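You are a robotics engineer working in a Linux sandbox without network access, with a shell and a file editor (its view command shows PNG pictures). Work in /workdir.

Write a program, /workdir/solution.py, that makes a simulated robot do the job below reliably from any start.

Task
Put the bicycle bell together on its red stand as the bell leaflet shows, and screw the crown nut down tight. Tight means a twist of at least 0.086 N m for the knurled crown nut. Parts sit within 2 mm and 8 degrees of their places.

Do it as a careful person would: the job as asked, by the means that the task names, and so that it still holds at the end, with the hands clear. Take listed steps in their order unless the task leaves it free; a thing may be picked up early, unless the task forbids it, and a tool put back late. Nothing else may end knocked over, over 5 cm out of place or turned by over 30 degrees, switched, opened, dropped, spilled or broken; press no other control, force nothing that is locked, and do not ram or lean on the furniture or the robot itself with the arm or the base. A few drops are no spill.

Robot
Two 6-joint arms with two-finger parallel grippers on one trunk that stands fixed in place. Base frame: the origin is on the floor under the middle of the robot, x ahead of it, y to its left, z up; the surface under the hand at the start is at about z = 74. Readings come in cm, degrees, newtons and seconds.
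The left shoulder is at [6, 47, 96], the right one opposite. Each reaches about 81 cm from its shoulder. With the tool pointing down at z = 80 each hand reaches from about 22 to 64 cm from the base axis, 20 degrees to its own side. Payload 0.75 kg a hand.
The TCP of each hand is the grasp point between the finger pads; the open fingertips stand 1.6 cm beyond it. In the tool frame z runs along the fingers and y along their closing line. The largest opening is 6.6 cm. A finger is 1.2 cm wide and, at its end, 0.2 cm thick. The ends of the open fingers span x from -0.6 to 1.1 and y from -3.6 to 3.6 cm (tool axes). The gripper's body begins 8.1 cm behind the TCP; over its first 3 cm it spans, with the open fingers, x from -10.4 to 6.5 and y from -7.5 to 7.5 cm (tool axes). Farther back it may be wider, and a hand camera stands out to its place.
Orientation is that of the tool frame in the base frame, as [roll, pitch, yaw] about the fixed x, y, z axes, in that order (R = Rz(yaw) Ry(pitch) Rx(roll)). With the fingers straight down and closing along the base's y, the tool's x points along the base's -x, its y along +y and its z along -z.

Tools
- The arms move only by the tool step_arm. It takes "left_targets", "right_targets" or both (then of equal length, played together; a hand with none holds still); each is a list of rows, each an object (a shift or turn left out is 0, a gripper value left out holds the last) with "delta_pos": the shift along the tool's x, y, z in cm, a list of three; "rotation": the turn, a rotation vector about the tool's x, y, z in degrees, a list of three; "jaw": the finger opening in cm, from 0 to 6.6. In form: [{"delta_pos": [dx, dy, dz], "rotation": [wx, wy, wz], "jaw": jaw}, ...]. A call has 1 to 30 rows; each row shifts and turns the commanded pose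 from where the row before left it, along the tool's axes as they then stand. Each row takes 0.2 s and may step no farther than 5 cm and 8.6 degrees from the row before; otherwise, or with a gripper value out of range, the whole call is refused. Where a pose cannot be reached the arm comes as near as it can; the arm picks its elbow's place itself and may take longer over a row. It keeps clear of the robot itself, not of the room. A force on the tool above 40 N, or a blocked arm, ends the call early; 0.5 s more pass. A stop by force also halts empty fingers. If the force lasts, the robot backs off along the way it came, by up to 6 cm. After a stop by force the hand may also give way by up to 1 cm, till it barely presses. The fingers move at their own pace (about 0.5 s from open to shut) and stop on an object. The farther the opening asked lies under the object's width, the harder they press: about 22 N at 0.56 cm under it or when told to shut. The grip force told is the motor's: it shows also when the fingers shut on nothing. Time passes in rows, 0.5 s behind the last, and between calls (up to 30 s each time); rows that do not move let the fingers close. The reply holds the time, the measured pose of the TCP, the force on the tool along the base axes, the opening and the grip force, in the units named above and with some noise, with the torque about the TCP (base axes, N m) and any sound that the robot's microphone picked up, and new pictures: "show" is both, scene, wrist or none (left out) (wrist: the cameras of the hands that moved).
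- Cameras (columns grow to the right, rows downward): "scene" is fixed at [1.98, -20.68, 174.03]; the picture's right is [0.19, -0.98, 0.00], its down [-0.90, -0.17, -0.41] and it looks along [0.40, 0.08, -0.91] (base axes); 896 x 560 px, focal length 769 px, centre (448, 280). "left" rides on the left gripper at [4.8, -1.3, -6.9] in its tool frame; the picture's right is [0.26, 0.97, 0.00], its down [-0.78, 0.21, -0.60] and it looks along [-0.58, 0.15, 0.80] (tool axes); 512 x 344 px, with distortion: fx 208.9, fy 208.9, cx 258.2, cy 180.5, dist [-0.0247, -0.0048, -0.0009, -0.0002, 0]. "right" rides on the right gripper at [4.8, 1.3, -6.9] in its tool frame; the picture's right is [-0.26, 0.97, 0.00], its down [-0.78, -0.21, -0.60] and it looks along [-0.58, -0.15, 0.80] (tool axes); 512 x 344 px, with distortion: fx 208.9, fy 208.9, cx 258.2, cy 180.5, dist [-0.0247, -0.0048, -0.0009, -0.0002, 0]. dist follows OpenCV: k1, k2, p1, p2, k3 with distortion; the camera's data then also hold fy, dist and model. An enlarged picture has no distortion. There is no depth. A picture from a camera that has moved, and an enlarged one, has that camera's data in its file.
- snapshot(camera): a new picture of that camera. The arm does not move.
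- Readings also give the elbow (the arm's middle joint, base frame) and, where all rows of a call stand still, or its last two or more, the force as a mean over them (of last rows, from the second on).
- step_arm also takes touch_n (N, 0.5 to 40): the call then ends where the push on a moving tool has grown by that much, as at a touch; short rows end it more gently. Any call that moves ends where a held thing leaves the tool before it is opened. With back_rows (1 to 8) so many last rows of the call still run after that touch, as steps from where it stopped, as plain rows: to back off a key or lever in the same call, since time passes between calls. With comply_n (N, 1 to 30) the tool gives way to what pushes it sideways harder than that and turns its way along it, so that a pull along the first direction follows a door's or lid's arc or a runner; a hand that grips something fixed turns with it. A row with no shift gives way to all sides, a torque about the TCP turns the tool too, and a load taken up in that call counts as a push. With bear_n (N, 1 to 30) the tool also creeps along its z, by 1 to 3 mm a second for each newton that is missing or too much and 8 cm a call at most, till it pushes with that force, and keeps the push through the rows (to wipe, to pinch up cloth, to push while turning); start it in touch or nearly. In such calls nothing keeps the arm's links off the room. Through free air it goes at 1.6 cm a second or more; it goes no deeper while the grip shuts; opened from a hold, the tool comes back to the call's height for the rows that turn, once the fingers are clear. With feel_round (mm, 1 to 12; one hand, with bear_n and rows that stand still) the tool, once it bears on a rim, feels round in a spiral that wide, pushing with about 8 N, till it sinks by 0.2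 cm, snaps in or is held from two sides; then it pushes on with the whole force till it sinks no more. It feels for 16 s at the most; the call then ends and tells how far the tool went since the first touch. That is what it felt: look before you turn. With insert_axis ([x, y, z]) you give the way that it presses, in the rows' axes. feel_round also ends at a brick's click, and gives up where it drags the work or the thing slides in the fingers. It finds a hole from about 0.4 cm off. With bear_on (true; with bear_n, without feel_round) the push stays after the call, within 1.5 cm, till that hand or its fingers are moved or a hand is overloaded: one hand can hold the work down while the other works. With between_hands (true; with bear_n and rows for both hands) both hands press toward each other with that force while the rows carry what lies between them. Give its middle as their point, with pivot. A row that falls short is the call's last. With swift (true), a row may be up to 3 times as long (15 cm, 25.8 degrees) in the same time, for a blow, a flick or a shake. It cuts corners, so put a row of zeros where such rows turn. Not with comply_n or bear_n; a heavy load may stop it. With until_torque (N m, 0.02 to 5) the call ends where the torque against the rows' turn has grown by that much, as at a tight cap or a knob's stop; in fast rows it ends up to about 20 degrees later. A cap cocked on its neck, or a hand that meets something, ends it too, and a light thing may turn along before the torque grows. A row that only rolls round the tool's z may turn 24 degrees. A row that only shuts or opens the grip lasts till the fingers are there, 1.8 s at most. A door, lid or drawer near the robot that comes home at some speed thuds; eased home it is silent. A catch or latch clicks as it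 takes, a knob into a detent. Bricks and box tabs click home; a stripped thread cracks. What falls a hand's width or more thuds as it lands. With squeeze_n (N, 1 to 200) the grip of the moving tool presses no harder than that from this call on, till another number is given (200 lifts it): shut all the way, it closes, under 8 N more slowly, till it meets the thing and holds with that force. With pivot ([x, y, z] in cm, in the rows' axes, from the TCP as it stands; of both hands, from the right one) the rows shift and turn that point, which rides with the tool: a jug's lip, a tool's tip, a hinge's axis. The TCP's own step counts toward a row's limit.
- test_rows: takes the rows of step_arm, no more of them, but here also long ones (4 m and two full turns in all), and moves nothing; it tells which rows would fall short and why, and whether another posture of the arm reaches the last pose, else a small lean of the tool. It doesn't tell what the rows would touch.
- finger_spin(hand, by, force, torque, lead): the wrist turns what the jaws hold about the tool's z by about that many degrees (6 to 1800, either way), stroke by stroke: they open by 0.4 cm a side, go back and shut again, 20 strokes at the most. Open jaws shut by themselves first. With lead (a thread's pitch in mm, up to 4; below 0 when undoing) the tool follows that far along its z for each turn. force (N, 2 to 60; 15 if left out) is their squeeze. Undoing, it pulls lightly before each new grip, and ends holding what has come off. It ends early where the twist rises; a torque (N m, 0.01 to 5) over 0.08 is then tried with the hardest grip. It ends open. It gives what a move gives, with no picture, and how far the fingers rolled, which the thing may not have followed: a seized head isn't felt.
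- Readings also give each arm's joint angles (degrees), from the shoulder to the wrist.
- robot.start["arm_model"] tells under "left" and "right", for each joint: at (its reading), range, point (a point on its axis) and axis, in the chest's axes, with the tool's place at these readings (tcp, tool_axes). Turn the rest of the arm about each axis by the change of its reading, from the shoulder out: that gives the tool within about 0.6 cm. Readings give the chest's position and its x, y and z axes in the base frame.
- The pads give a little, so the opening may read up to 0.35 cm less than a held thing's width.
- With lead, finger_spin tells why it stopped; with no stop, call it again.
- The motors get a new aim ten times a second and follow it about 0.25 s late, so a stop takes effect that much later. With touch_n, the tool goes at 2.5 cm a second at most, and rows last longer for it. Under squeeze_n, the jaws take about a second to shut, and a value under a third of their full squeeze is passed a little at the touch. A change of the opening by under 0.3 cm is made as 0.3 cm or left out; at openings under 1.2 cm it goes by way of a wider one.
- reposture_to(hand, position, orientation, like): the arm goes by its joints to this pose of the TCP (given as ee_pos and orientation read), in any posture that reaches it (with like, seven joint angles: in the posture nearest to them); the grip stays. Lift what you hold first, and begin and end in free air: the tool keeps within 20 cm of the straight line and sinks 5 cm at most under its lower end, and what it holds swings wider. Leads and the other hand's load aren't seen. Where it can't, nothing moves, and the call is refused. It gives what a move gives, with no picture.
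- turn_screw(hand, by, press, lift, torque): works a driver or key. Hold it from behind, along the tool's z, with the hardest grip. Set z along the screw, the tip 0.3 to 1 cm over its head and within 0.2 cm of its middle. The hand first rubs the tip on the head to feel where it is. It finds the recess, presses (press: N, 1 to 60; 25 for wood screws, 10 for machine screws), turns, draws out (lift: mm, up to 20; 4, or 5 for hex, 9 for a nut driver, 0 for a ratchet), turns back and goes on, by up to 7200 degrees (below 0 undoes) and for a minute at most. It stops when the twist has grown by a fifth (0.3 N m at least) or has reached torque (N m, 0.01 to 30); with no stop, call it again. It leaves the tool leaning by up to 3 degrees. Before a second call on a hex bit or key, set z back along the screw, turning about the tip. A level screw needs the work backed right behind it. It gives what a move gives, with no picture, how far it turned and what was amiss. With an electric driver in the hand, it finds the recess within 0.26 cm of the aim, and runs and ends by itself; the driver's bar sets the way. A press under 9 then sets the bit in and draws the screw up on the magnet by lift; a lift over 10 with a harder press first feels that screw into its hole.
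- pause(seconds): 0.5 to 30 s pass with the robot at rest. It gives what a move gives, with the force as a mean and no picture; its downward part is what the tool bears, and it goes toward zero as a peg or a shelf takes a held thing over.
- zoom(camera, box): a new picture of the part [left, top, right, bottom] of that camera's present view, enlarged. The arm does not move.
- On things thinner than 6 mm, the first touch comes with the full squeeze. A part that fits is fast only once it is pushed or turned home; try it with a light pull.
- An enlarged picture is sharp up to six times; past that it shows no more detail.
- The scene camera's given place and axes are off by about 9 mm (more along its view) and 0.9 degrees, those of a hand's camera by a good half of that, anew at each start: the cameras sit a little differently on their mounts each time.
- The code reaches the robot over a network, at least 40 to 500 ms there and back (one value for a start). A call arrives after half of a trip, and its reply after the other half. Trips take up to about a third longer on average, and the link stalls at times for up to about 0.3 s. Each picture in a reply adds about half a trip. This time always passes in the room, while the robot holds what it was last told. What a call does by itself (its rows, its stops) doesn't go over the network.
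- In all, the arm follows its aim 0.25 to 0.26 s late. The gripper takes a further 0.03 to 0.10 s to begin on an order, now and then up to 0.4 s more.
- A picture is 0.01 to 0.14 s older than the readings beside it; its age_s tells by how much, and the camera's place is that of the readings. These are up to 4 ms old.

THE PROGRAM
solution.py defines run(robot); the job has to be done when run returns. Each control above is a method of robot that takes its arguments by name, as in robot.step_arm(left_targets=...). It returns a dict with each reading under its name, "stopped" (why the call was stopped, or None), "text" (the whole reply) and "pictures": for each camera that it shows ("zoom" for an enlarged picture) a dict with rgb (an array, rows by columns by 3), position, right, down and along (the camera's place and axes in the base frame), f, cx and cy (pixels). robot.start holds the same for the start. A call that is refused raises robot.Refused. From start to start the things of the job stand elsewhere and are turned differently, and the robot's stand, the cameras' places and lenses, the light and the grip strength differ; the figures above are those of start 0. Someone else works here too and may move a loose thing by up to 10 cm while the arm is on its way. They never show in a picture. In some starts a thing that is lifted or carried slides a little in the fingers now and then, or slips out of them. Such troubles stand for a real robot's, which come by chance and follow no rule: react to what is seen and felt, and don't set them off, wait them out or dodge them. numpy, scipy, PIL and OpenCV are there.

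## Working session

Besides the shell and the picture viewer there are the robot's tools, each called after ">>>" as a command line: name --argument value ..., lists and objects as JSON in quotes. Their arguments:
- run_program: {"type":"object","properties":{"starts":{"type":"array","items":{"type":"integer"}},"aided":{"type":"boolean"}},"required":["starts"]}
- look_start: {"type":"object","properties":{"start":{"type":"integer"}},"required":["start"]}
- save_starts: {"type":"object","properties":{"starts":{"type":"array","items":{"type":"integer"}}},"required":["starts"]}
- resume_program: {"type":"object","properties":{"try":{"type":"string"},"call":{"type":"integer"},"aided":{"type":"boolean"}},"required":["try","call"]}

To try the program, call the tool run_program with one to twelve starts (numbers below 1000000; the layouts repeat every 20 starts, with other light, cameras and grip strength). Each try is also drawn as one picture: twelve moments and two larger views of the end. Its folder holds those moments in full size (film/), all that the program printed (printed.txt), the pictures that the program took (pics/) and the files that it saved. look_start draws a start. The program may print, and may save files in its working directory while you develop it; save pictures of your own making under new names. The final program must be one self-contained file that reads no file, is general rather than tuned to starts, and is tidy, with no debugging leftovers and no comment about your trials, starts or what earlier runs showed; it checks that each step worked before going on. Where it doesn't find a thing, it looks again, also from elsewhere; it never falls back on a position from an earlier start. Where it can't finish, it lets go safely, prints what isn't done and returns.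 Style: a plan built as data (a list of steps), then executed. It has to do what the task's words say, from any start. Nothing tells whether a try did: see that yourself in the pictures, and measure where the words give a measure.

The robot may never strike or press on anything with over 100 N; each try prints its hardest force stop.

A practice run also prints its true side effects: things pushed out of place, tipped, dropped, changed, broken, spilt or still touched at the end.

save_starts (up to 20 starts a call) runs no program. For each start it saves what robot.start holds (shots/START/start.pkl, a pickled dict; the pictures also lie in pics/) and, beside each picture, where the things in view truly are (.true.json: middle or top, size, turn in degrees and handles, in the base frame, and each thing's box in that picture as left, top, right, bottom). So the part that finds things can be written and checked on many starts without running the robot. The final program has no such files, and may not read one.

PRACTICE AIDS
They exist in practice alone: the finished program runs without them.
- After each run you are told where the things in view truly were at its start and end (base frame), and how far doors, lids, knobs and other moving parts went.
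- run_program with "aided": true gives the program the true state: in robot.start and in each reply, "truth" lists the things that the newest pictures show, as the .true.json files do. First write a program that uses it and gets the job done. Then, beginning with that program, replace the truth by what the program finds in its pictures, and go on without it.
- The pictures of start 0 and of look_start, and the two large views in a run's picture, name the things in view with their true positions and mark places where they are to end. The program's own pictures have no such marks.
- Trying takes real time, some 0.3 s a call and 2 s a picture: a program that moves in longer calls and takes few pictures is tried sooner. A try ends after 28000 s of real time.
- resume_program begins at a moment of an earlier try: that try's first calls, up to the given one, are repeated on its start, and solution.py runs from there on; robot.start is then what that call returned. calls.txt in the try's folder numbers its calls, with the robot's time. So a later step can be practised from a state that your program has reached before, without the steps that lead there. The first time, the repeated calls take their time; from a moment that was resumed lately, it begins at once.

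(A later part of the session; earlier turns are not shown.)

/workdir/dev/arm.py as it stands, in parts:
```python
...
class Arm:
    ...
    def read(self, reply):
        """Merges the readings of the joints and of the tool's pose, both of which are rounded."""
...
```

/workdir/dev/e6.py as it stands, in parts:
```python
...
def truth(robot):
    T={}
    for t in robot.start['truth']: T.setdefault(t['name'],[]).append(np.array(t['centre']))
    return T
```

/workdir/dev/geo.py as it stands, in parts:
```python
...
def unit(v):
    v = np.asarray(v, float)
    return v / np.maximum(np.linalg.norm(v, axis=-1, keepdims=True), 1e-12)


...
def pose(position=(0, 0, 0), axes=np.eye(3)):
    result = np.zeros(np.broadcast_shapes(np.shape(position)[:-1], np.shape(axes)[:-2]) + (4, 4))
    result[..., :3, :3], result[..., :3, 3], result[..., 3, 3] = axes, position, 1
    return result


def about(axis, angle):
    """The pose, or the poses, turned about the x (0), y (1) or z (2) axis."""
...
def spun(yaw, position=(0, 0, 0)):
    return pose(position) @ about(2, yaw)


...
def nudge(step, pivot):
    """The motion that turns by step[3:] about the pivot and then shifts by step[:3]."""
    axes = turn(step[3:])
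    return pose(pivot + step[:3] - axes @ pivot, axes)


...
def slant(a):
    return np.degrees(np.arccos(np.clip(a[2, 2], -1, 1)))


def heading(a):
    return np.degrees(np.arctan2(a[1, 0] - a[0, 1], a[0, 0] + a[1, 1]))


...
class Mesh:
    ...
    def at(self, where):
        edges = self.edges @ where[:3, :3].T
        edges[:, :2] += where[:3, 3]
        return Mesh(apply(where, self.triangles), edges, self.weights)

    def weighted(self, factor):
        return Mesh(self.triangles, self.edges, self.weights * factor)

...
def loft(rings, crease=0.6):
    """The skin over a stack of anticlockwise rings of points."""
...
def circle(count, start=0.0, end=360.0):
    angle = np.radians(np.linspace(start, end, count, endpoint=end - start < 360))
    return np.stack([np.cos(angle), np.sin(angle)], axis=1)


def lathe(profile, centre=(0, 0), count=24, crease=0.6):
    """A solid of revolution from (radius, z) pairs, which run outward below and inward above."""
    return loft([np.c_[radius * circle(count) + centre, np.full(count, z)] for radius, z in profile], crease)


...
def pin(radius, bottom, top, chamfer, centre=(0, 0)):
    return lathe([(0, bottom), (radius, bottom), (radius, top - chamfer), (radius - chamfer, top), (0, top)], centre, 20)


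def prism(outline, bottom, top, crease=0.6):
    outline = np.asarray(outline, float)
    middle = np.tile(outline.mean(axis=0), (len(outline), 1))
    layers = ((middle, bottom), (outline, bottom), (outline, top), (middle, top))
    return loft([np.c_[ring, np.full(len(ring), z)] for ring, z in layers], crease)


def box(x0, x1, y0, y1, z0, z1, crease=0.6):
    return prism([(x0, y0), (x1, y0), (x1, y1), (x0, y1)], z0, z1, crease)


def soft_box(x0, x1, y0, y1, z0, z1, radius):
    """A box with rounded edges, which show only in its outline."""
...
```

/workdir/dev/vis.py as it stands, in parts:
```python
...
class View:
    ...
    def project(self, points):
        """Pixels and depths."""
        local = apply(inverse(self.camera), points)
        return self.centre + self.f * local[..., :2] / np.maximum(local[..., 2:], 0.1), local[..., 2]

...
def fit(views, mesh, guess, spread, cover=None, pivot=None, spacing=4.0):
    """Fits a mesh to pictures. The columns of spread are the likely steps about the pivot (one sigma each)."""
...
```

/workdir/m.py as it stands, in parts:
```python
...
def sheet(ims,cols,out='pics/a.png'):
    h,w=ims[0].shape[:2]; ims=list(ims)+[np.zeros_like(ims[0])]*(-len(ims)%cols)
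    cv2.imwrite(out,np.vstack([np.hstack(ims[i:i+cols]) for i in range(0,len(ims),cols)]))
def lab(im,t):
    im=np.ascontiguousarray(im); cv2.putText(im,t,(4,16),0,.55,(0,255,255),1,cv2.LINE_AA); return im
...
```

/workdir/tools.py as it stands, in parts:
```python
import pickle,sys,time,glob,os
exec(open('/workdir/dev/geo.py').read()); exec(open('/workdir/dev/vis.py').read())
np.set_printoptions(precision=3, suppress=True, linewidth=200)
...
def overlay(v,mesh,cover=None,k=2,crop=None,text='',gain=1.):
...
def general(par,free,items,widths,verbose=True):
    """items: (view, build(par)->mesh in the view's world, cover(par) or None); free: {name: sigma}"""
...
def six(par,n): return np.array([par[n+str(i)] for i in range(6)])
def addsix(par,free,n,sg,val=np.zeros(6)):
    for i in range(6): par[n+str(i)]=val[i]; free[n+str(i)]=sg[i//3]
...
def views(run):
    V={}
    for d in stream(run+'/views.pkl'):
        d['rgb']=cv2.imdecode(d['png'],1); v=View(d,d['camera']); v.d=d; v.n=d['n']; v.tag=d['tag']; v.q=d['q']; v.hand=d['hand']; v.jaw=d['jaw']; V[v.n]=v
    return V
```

View /workdir/pics/a.png

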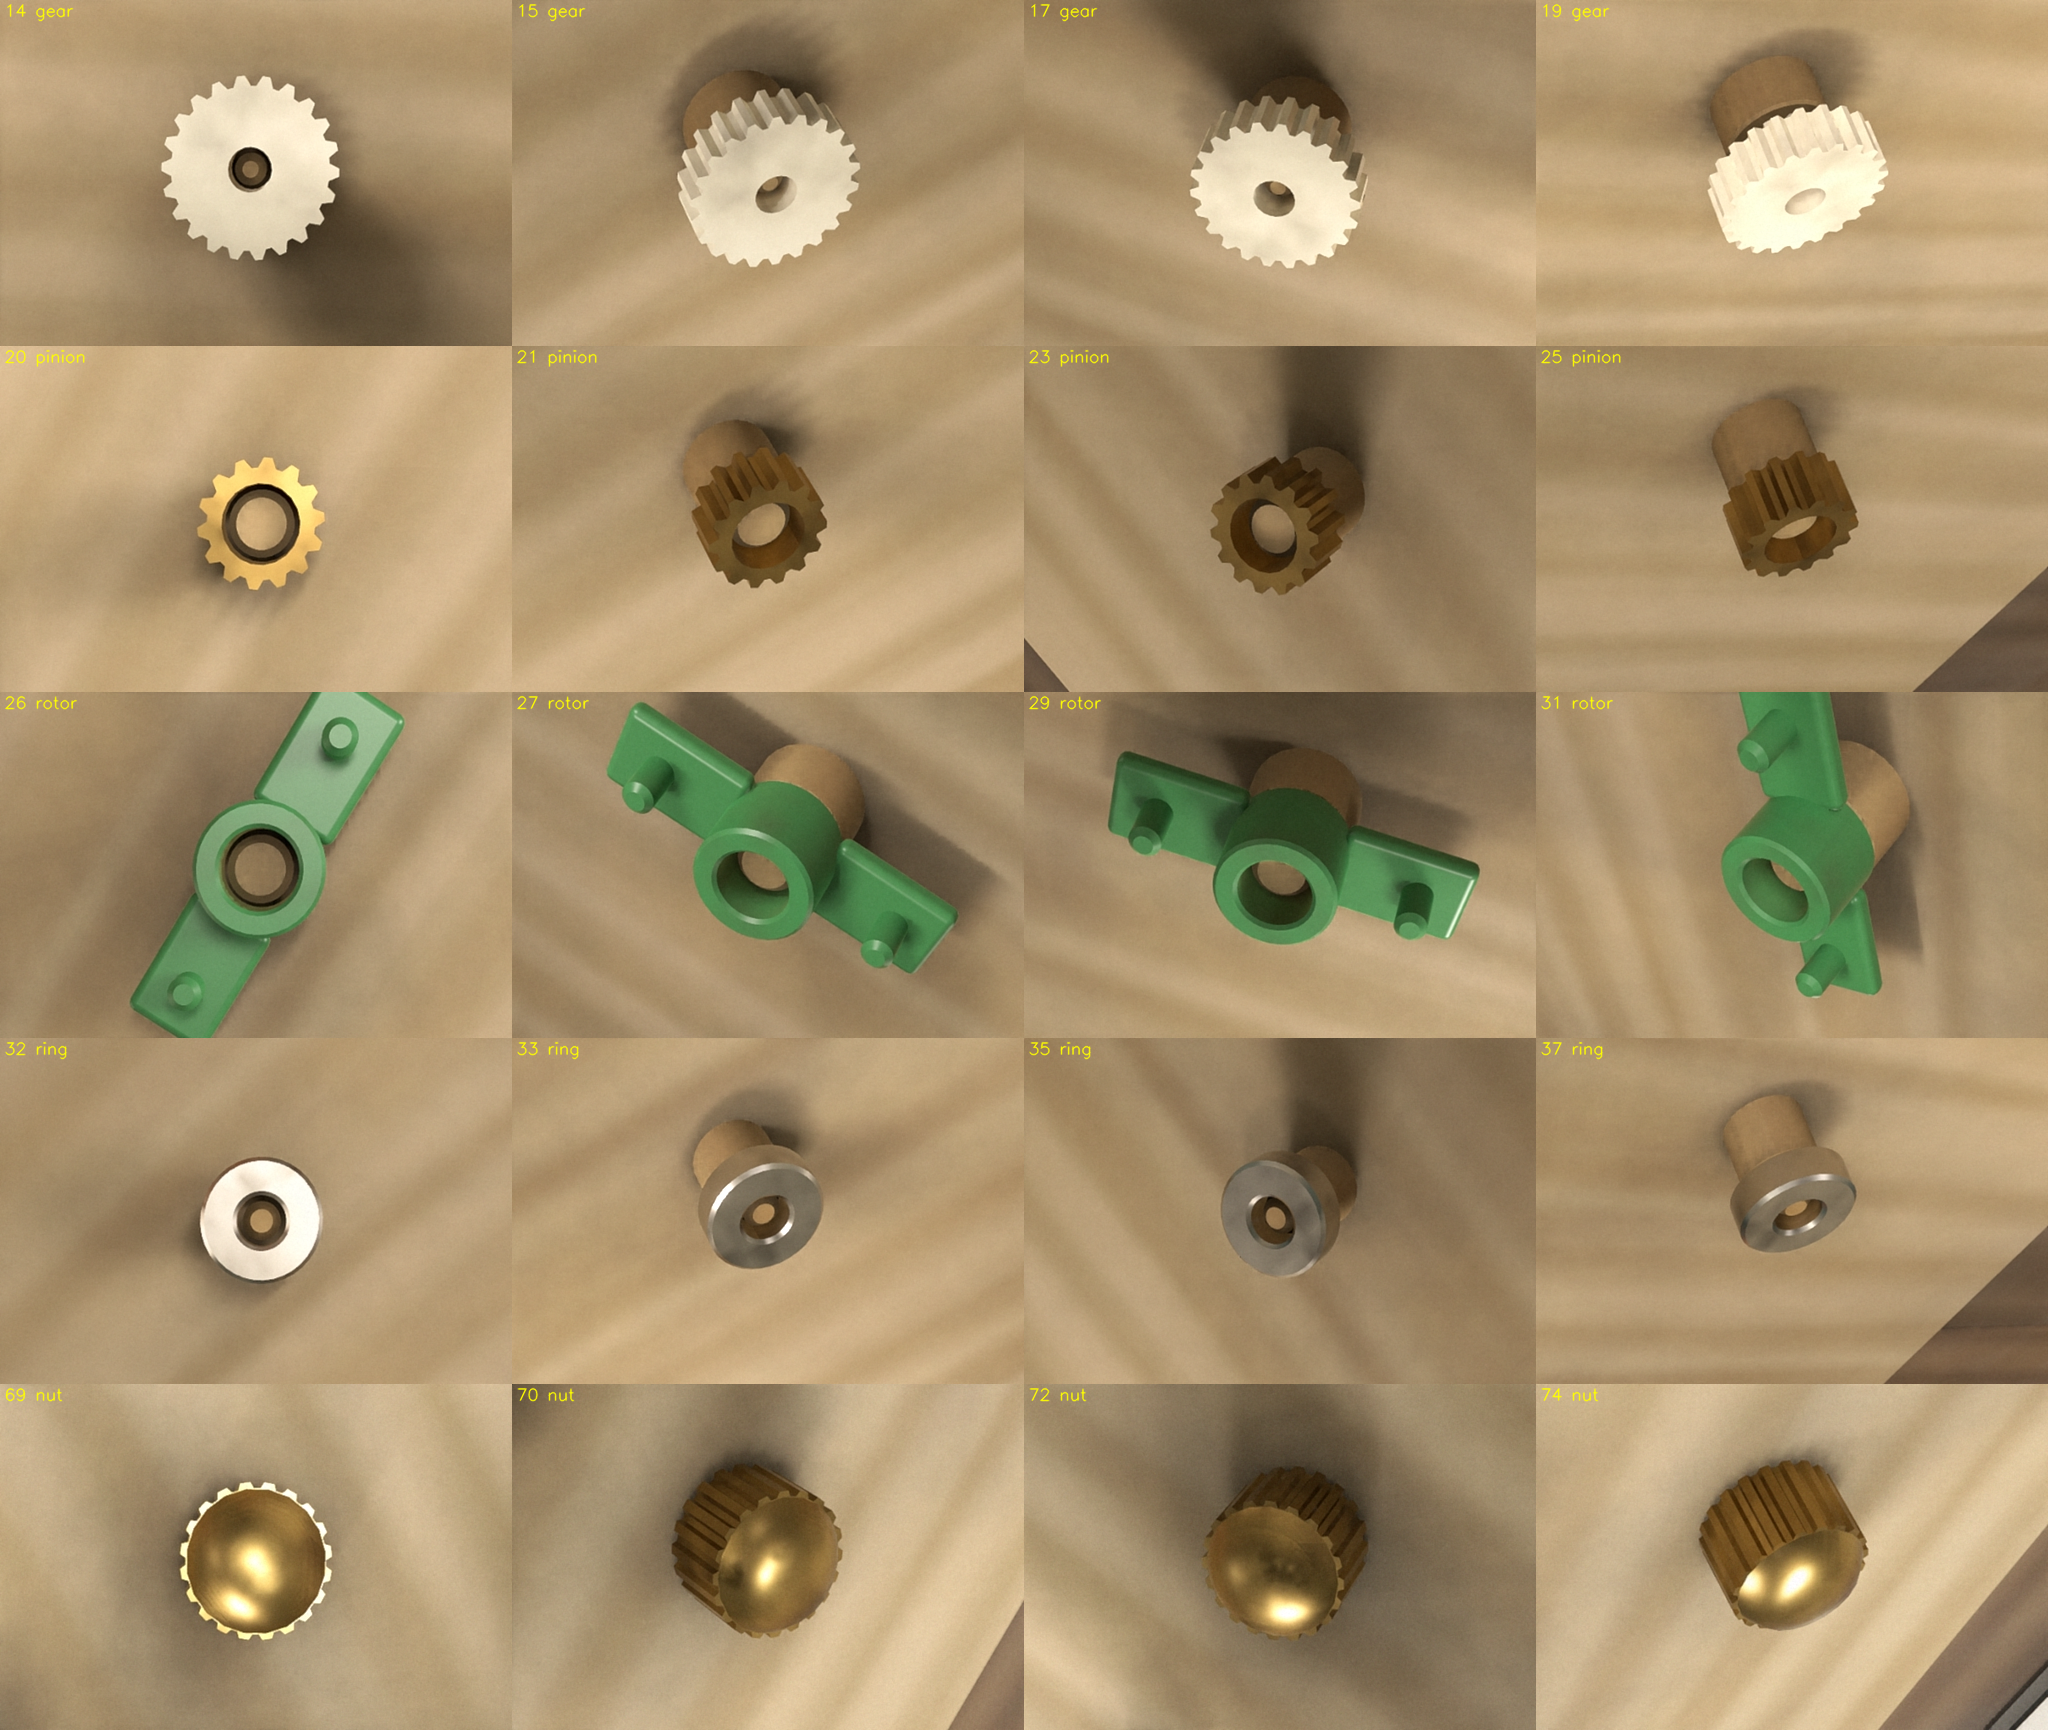

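```bash
cd /workdir; export OMP_NUM_THREADS=1; python3 - <<'E'
s=open('dev/geo.py').read()
old=s[s.index('def prism('):s.index('def box(')]
new='''def prism(outline, bottom, top, middle=None):
    """An upright solid whose whole outline can be seen from its middle."""
    outline = np.asarray(outline, float)
    middle = np.tile(outline.mean(axis=0) if middle is None else middle, (len(outline), 1))
    layers = ((middle, bottom), (outline, bottom), (outline, top), (middle, top))
    return loft([np.c_[ring, np.full(len(ring), z)] for ring, z in layers])


def teeth(angles, pitch, root, tip, foot, crest):
    """The outline of teeth that stand at these angles; foot and crest are their widths as shares of the pitch."""
    angle = np.radians(np.add.outer(angles, pitch / 2 * np.array([-foot, -crest, crest, foot])))
    return (np.stack([np.cos(angle), np.sin(angle)], axis=-1) * np.array([root, tip, tip, root])[:, None]).reshape(-1, 2)


def cog(count, bore, root, tip, foot, crest, height):
    rim = teeth(np.arange(count) * 360 / count, 360 / count, root, tip, foot, crest)
    hole = bore * unit(rim)
    layers = ((hole, 0), (rim, 0), (rim, height), (hole, height), (hole, 0), (rim, 0))
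    mesh = loft([np.c_[ring, np.full(len(ring), z)] for ring, z in layers])
    upright = np.abs(mesh.edges[:, 0, 2] - mesh.edges[:, 1, 2]) > 0
    return mesh.weighted(np.where(upright, 0.25, 1)[:, None])


'''
s=s.replace(old,new).replace('''def box(x0, x1, y0, y1, z0, z1, crease=0.6):
    return prism([(x0, y0), (x1, y0), (x1, y1), (x0, y1)], z0, z1, crease)''','''def box(x0, x1, y0, y1, z0, z1):
    return prism([(x0, y0), (x1, y0), (x1, y1), (x0, y1)], z0, z1)''')
open('dev/geo.py','w').write(s)
E
cat > shape.py <<'E'
from m import *
RUNS=['017_start1','017_start8','017_start14','017_start17']
ALL={r:views('runs/'+r) for r in RUNS}
TR={r:pickle.load(open('runs/%s/truth.pkl'%r,'rb')) for r in RUNS}
def shape(tag,build,par,groups,fixed=(),widths=(3,2,1.5,1,1),sg=.05,crop=(500,344),out='pics/a.png',k=1,tilt=.3):
    par=dict(par); free={k:(sg if abs(v)<8 else 2) for k,v in par.items() if k not in fixed}; shapekeys=set(free); items=[]
    cache={}
    def built(p):
        key=tuple(p[k] for k in sorted(shapekeys))
        if key not in cache: cache[key]=build(p)
        return cache[key]
    for g,(vs,T) in enumerate(groups):
        addsix(par,free,'_g%d_'%g,(.1,tilt)); free['_g%d_5'%g]=3
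        for v in vs:
            n='_v%d_%d_'%(g,v.n); addsix(par,free,n,(.02,.01))
            items.append((v,lambda p,g=g,n=n,T=T:built(p).at(pose(six(p,n)[:3])@nudge(six(p,'_g%d_'%g),T[:3,3])@T),None,lambda k,g=g,n=n:k in shapekeys or k.startswith('_g%d_'%g) or k[:-1]==n and k[-1]<'3'))
    par=general(par,free,items,widths)
    P=[nudge(six(par,'_g%d_'%g),T[:3,3])@T for g,(vs,T) in enumerate(groups)]
    for T in P: print('  pose',T[:3,3],'yaw %.1f slant %.1f'%(heading(T),slant(T)))
    print('  wobble',np.std([par[k] for k in par if k.startswith('_v') and k[-1]<'3']))
    sheet([overlay(v,b(par),k=k,crop=crop,text=str(v.n)) for v,b,*_ in items[:8]],4,out)
    return {k:v for k,v in par.items() if not k.startswith('_')},P
def group(r,tag,mesh,T,spread,tries=3):
    vs=[v for v in ALL[r].values() if v.tag==tag]
    m=max((fit(vs,mesh,T,np.array(spread)) for _ in range(tries)),key=lambda m:m.score); print(r,tag,m.score,m.pose[:3,3],heading(m.pose))
    return vs,m.pose
E
cat > s1.py <<'E'
from shape import *
for r in RUNS[:2]:
  for tag,name,z,rad in (('gear','white gear',1.4,.8),('pinion','brass pinion',1.4,.55),('nut','knurled crown nut',.9,.77)):
    v=[v for v in ALL[r].values() if v.tag==tag][0]; T,S=TR[r]; c=(T[name]-S)*(1,1,0)+(0,0,z)
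    best=[]
    for dx in np.arange(-.1,.11,.05):
      for dy in np.arange(-.1,.11,.05):
        uv=v.project(c+(dx,dy,0)+np.c_[rad*circle(360),np.zeros(360)])[0].astype(np.float32); f=np.abs(np.fft.rfft(cv2.remap(v.rgb.astype(np.float32).sum(2),uv[None],None,1)[0]))[10:40]; best.append((f.max(),f.argmax()+10))
    print(r,tag,max(best))
E
python3 s1.py
```

```text
017_start1 gear (np.float32(16790.895), np.int64(20))
017_start1 pinion (np.float32(12068.492), np.int64(12))
017_start1 nut (np.float32(39084.81), np.int64(20))
017_start8 gear (np.float32(18094.545), np.int64(20))
017_start8 pinion (np.float32(9232.541), np.int64(12))
017_start8 nut (np.float32(27180.135), np.int64(20))
```

```bash
cd /workdir; export OMP_NUM_THREADS=1; cat > s2.py <<'E'
from shape import *
def at(r,name,z,yaw=0): T,S=TR[r]; return spun(yaw,(T[name]-S)*(1,1,0)+(0,0,z))
R=RUNS[:2]+RUNS[3:]
def go(tag,name,z,build,par,out,yaws=5,R=R,**kw):
    par,P=shape(tag,build,par,[group(r,tag,build(par),at(r,name,z),[.06,.06,.03,0,0,yaws]) for r in R],out=out,crop=(330,300),**kw); return par
go('gear','white gear',.6,lambda p:cog(20,p['b'],p['r'],p['t'],p['f'],p['c'],p['h']),dict(b=.22,r=.77,t=.86,f=.65,c=.3,h=.8),'pics/g1.png')
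go('pinion','brass pinion',.8,lambda p:cog(12,p['b'],p['r'],p['t'],p['f'],p['c'],p['h']),dict(b=.4,r=.5,t=.61,f=.65,c=.3,h=.6),'pics/g2.png',8)
def ring(p): b,r,h,c,d=[p[k] for k in 'brhcd']; return lathe([(b,0),(r,0),(r,h-c),(r-c,h),(b+d,h),(b,h-d),(b,0),(r,0)],count=32)
go('ring','striker ring',.8,ring,dict(b=.25,r=.62,h=.4,c=.04,d=.03),'pics/g3.png',0)
def nut(p): return cog(20,1e-3,p['r'],p['t'],p['f'],p['c'],p['h'])+lathe([(p['a']*c,p['h']+p['d']*s) for c,s in circle(6,0,90)],count=20,crease=0)
go('nut','knurled crown nut',0,nut,dict(r=.73,t=.8,f=.7,c=.45,h=.9,a=.72,d=.3),'pics/g4.png',R=['017_start1','017_start8','017_start17'])
cv2.imwrite('pics/a.png',np.vstack([cv2.imread('pics/g%d.png'%i)[:300] for i in (1,2,3,4)]))
E
time python3 s2.py
```

```text
017_start1 gear 0.11524969313671965 [-8.562 11.509  0.665] 1.6805590143421998
017_start8 gear 0.12297053712210577 [-8.573 11.47   0.621] 8.986504837211575
017_start17 gear 0.1276072126567014 [-8.544 11.426  0.63 ] -0.13197105080562269
[0.27 0.19 0.28 0.18 0.06 0.19 0.23 0.17 0.11 0.34 0.1  0.17 0.28 0.11 0.3  0.19 0.17 0.2 ]
b=0.215(0), r=0.773(1), t=0.872(0), f=0.733(7), c=0.296(5), h=0.719(2)
  pose [-8.561 11.536  0.728] yaw 0.6 slant 1.2
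  pose [-8.573 11.465  0.725] yaw 8.9 slant 1.8
  pose [-8.536 11.447  0.692] yaw -0.1 slant 0.8
  wobble 0.0172876271369816
017_start1 pinion 0.13133917892907987 [-8.576 19.141  0.831] 3.035115881417185
017_start8 pinion 0.1460637518384823 [-8.577 18.954  0.821] -0.5432904843942822
017_start17 pinion 0.1428788346549768 [-8.538 19.02   0.848] 3.452054000205497
[0.24 0.08 0.22 0.14 0.15 0.19 0.17 0.12 0.21 0.18 0.15 0.17 0.18 0.19 0.21 0.13 0.15 0.18]
b=0.405(0), r=0.449(2), t=0.643(0), f=0.699(11), c=0.334(5), h=0.613(2)
  pose [-8.556 19.144  0.83 ] yaw 1.2 slant 0.1
  pose [-8.582 18.956  0.814] yaw -1.0 slant 0.6
  pose [-8.533 19.019  0.83 ] yaw 3.2 slant 0.3
  wobble 0.01556755438217021
017_start1 ring 0.2493782675581663 [-0.23  20.076  0.84 ] 0.0
017_start8 ring 0.2713629809575294 [-0.289 19.987  0.785] 0.0
017_start17 ring 0.23304692141092798 [-0.233 20.027  0.826] 0.0
[0.48 0.53 0.64 0.46 0.42 0.56 0.56 0.59 0.63 0.53 0.51 0.56 0.52 0.12 0.6  0.44 0.42 0.5 ]
b=0.268(0), r=0.644(0), h=0.394(1), c=0.032(0), d=0.039(0)
  pose [-0.219 20.074  0.812] yaw -0.3 slant 0.1
  pose [-0.287 19.974  0.802] yaw 0.4 slant 0.3
  pose [-0.214 20.03   0.836] yaw -0.1 slant 0.3
  wobble 0.027243964505886228
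017_start1 nut 0.34267245837855875 [ -9.327 -17.412   0.024] 8.704017673121134
017_start8 nut 0.3753535033582254 [  7.169 -20.223  -0.012] -7.004441440278632
017_start17 nut 0.24497284986785373 [8.515 0.405 0.07 ] 1.710222998380812
[0.59 0.51 0.58 0.58 0.53 0.58 0.71 0.55 0.61 0.42 0.59 0.6  0.77 0.52 0.22 0.48 0.58 0.35]
r=0.739(0), t=0.803(0), f=0.726(5), c=0.418(4), h=0.906(1), a=0.725(1), d=0.338(4)
  pose [ -9.331 -17.41    0.028] yaw 9.0 slant 0.2
  pose [  7.16  -20.215   0.002] yaw -6.4 slant 0.2
  pose [8.507 0.406 0.021] yaw 1.6 slant 0.1
  wobble 0.01828835186772385
real	0m8.503s
user	0m7.174s
sys	0m1.320s
```

View /workdir/pics/a.png

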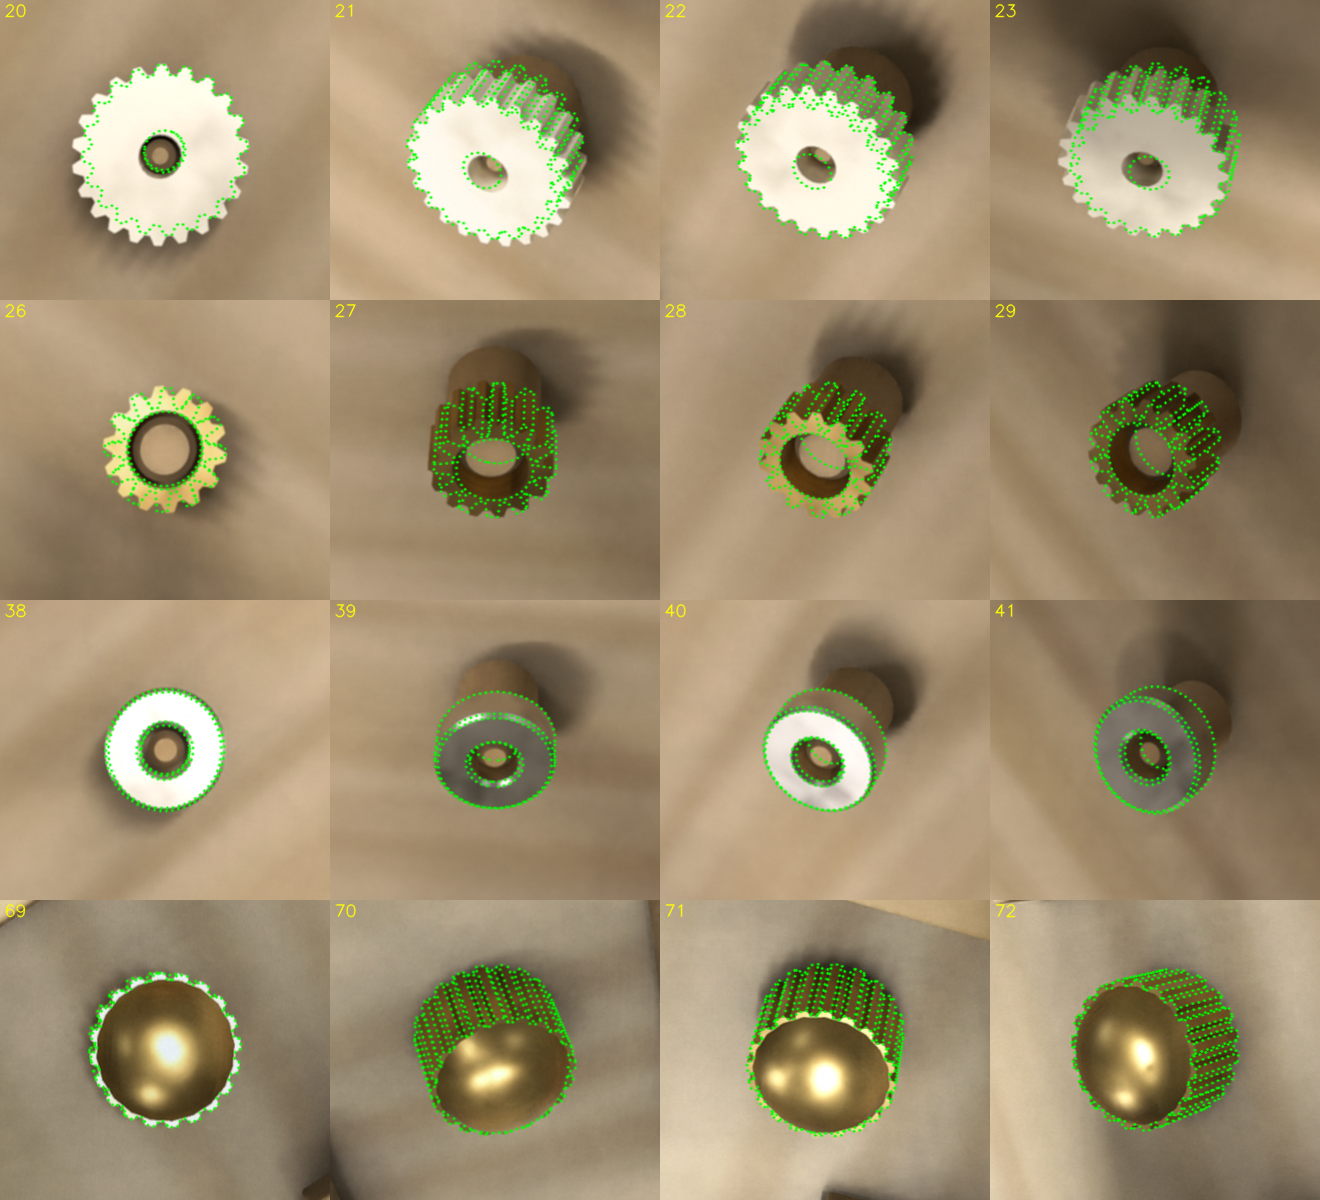

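```bash
cd /workdir; export OMP_NUM_THREADS=1; cat > s3.py <<'E'
exec(open('s2.py').read().split("go('gear'")[0])
go('gear','white gear',.6,lambda p:cog(22,p['b'],p['r'],p['t'],p['f'],p['c'],p['h']),dict(b=.22,r=.83,t=.93,f=.65,c=.3,h=.8),'pics/g1.png')
go('pinion','brass pinion',.8,lambda p:cog(14,p['b'],p['r'],p['t'],p['f'],p['c'],p['h']),dict(b=.41,r=.56,t=.67,f=.65,c=.3,h=.6),'pics/g2.png',8)
def rotor(p):
    half=soft_box(p['x0'],p['x1'],-p['w'],p['w'],p['z0'],p['z1'],p['rr'])+pin(p['pr'],p['z1'],p['ph'],p['pc'],(p['px'],0))
    b,r,h,c,d=[p[k] for k in 'brhcd']
    return lathe([(b,0),(r,0),(r,h-c),(r-c,h),(b+d,h),(b,h-d),(b,0),(r,0)],count=32)+half+half.at(spun(180))
par=dict(x0=.55,x1=2.05,w=.45,z0=0.,z1=.2,rr=.06,pr=.17,ph=.85,pc=.06,px=1.55,b=.41,r=.65,h=1.,c=.04,d=.03)
shape('rotor',rotor,par,[group(r,'rotor',rotor(par),at(r,'green rotor',.8,90),[.06,.06,.03,0,0,2]) for r in R],out='pics/g3.png',crop=(330,300))
def spring(p):
    def eye(x,b,r,z,h,c=p['c']): return lathe([(b,z),(r-c,z),(r,z+c),(r,z+h-c),(r-c,z+h),(b+c,z+h),(b,z+h-c),(b,z),(r-c,z)],(x,0))
    coil=lathe([(0,p['x0']),(p['cr'],p['x0']),(p['cr'],p['x1']),(0,p['x1'])],crease=0).at(pose((0,0,p['cz']))@about(1,90)).weighted(.3)
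    return eye(-p['l'],p['b1'],p['r1'],0,p['h1'])+eye(p['l'],p['b2'],p['r2'],p['z2'],p['h2'])+coil
par=dict(l=1.,b1=.22,r1=.35,h1=.25,b2=.22,r2=.35,h2=.25,z2=0.,c=.03,x0=-.6,x1=.6,cr=.25,cz=.25)
G=[group(r,'spring',spring(par),at(r,'return spring',0.02,y),[.06,.06,.05,3,3,30],12) for r,y in (('017_start1',0),('017_start8',90))]
for g in G: shape('spring',spring,par,[g],out='pics/g4.png',crop=(330,300),tilt=3)
cv2.imwrite('pics/a.png',np.vstack([cv2.imread('pics/g%d.png'%i)[:300] for i in (1,2,3,4)]))
E
time python3 s3.py
```

```text
017_start1 gear 0.1877553320926088 [-8.546 11.571  0.571] 8.066197524559236
017_start8 gear 0.3054650089782524 [-8.548 11.469  0.606] -8.299827490967072
017_start17 gear 0.26303096020384975 [-8.535 11.523  0.618] -8.182442106631438
[0.92 0.6  0.59 0.59 0.03 0.09 0.94 0.57 0.6  0.62 0.45 0.48 0.91 0.56 0.59 0.59 0.47 0.49]
b=0.227(0), r=0.838(0), t=0.935(0), f=0.754(5), c=0.296(4), h=0.775(3)
  pose [-8.559 11.585  0.603] yaw 8.1 slant 0.1
  pose [-8.563 11.463  0.645] yaw -8.2 slant 0.2
  pose [-8.546 11.526  0.627] yaw -8.2 slant 0.2
  wobble 0.019379806529971857
017_start1 pinion 0.236592640389605 [-8.577 19.145  0.83 ] 13.139906936969666
017_start8 pinion 0.2990216854404494 [-8.574 18.956  0.821] -12.431909453079225
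017_start17 pinion 0.29175451064719865 [-8.54  19.024  0.85 ] 12.852424702743695
[0.82 0.52 0.58 0.6  0.44 0.59 0.84 0.58 0.66 0.66 0.54 0.61 0.83 0.56 0.63 0.64 0.46 0.64]
b=0.407(0), r=0.565(0), t=0.662(0), f=0.740(5), c=0.288(4), h=0.624(1)
  pose [-8.553 19.138  0.786] yaw 12.8 slant 0.1
  pose [-8.583 18.954  0.826] yaw -12.9 slant 0.2
  pose [-8.528 19.035  0.836] yaw 12.9 slant 0.1
  wobble 0.021978395174835224
017_start1 rotor 0.23126637894896582 [-0.544 12.545  0.821] 89.83008635275382
017_start8 rotor 0.2470992368232412 [-0.529 12.467  0.807] 90.21150943058807
017_start17 rotor 0.25681705664279125 [-0.525 12.535  0.802] 90.15114507054842
[0.42 0.61 0.57 0.63 0.32 0.56 0.41 0.59 0.6  0.65 0.39 0.57 0.43 0.55 0.57 0.57 0.37 0.69]
x0=0.587(1), x1=2.037(1), w=0.479(0), z0=-0.029(1), z1=0.228(1), rr=0.063(2), pr=0.179(0), ph=0.832(1), pc=0.068(0), px=1.497(0), b=0.409(0), r=0.675(0), h=0.971(1), c=0.030(0), d=0.034(0)
  pose [-0.524 12.556  0.815] yaw 89.9 slant 0.2
  pose [-0.559 12.468  0.829] yaw 90.0 slant 0.3
  pose [-0.513 12.527  0.838] yaw 90.1 slant 0.2
  wobble 0.023873663071896062
017_start1 spring 0.11435815526060569 [-10.141   7.137  -0.001] -65.61235608858337
017_start8 spring 0.36963001039124427 [ -4.429 -22.206   0.029] 34.23954249440912
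[0.26 0.15 0.18 0.13 0.08 0.25]
l=1.002(1), b1=0.246(1), r1=0.346(1), h1=0.251(3), b2=0.229(1), r2=0.343(1), h2=0.187(4), z2=0.010(10), c=0.024(1), x0=-0.571(4), x1=0.623(5), cr=0.261(2), cz=0.220(6)
  pose [-10.146   7.148   0.008] yaw -64.4 slant 4.0
  wobble 0.01664854709543038
[0.56 0.47 0.52 0.52 0.47 0.5 ]
l=1.006(1), b1=0.241(0), r1=0.353(0), h1=0.281(2), b2=0.245(0), r2=0.345(0), h2=0.295(2), z2=-0.016(6), c=0.016(0), x0=-0.574(3), x1=0.562(3), cr=0.262(1), cz=0.305(4)
  pose [ -4.432 -22.193   0.007] yaw 34.2 slant 0.7
  wobble 0.013907497279529241
real	0m13.659s
user	0m11.078s
sys	0m2.556s
```

View /workdir/pics/a.png

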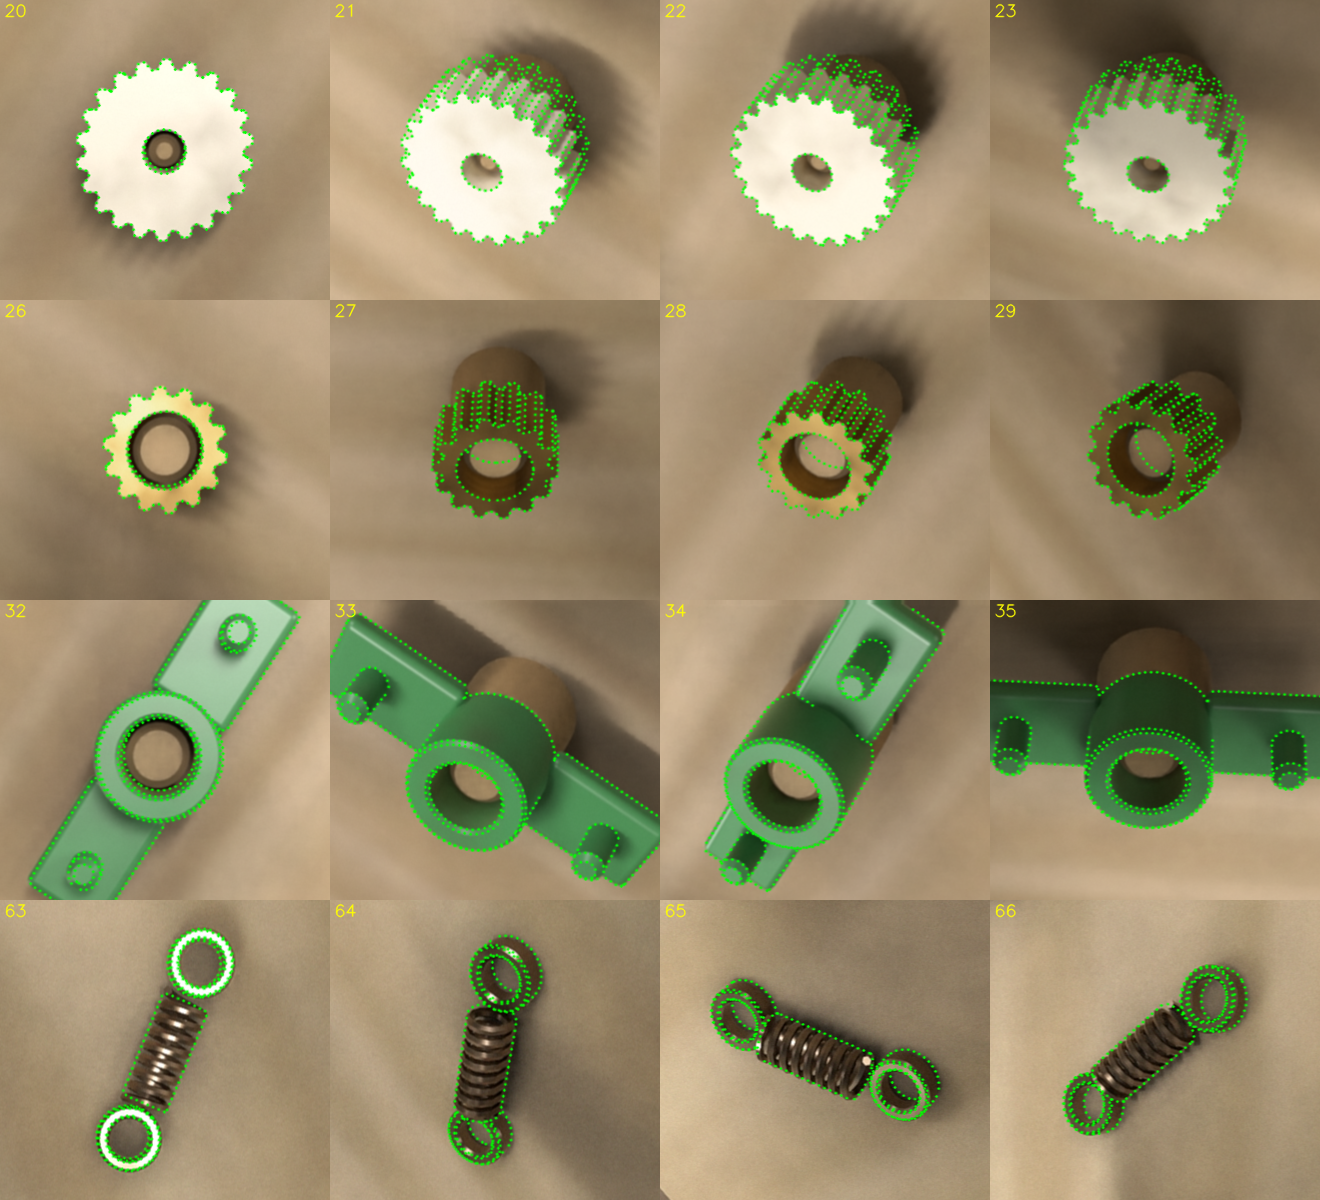

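```bash
cd /workdir; export OMP_NUM_THREADS=1; python3 - <<'E'
from m import *
ims=[]
for r,sel in (('017_start1',(0,1,3,5)),('017_start14',(0,1,2,5)),('017_start17',(0,2,3,5))):
    vs=[v for v in views('runs/'+r).values() if v.tag=='dome']
    for i in sel: ims.append(lab(vs[i].rgb[:,:,::-1].copy(),'%d'%vs[i].n))
sheet(ims,4)
ims=[lab(cv2.resize(v.rgb[:,:,::-1],None,fx=.75,fy=.75,interpolation=3),'%d'%v.n) for v in views('runs/017_start17').values() if v.tag=='support']
sheet(ims,5,'pics/b.png')
E
```

```text
(no output)
```

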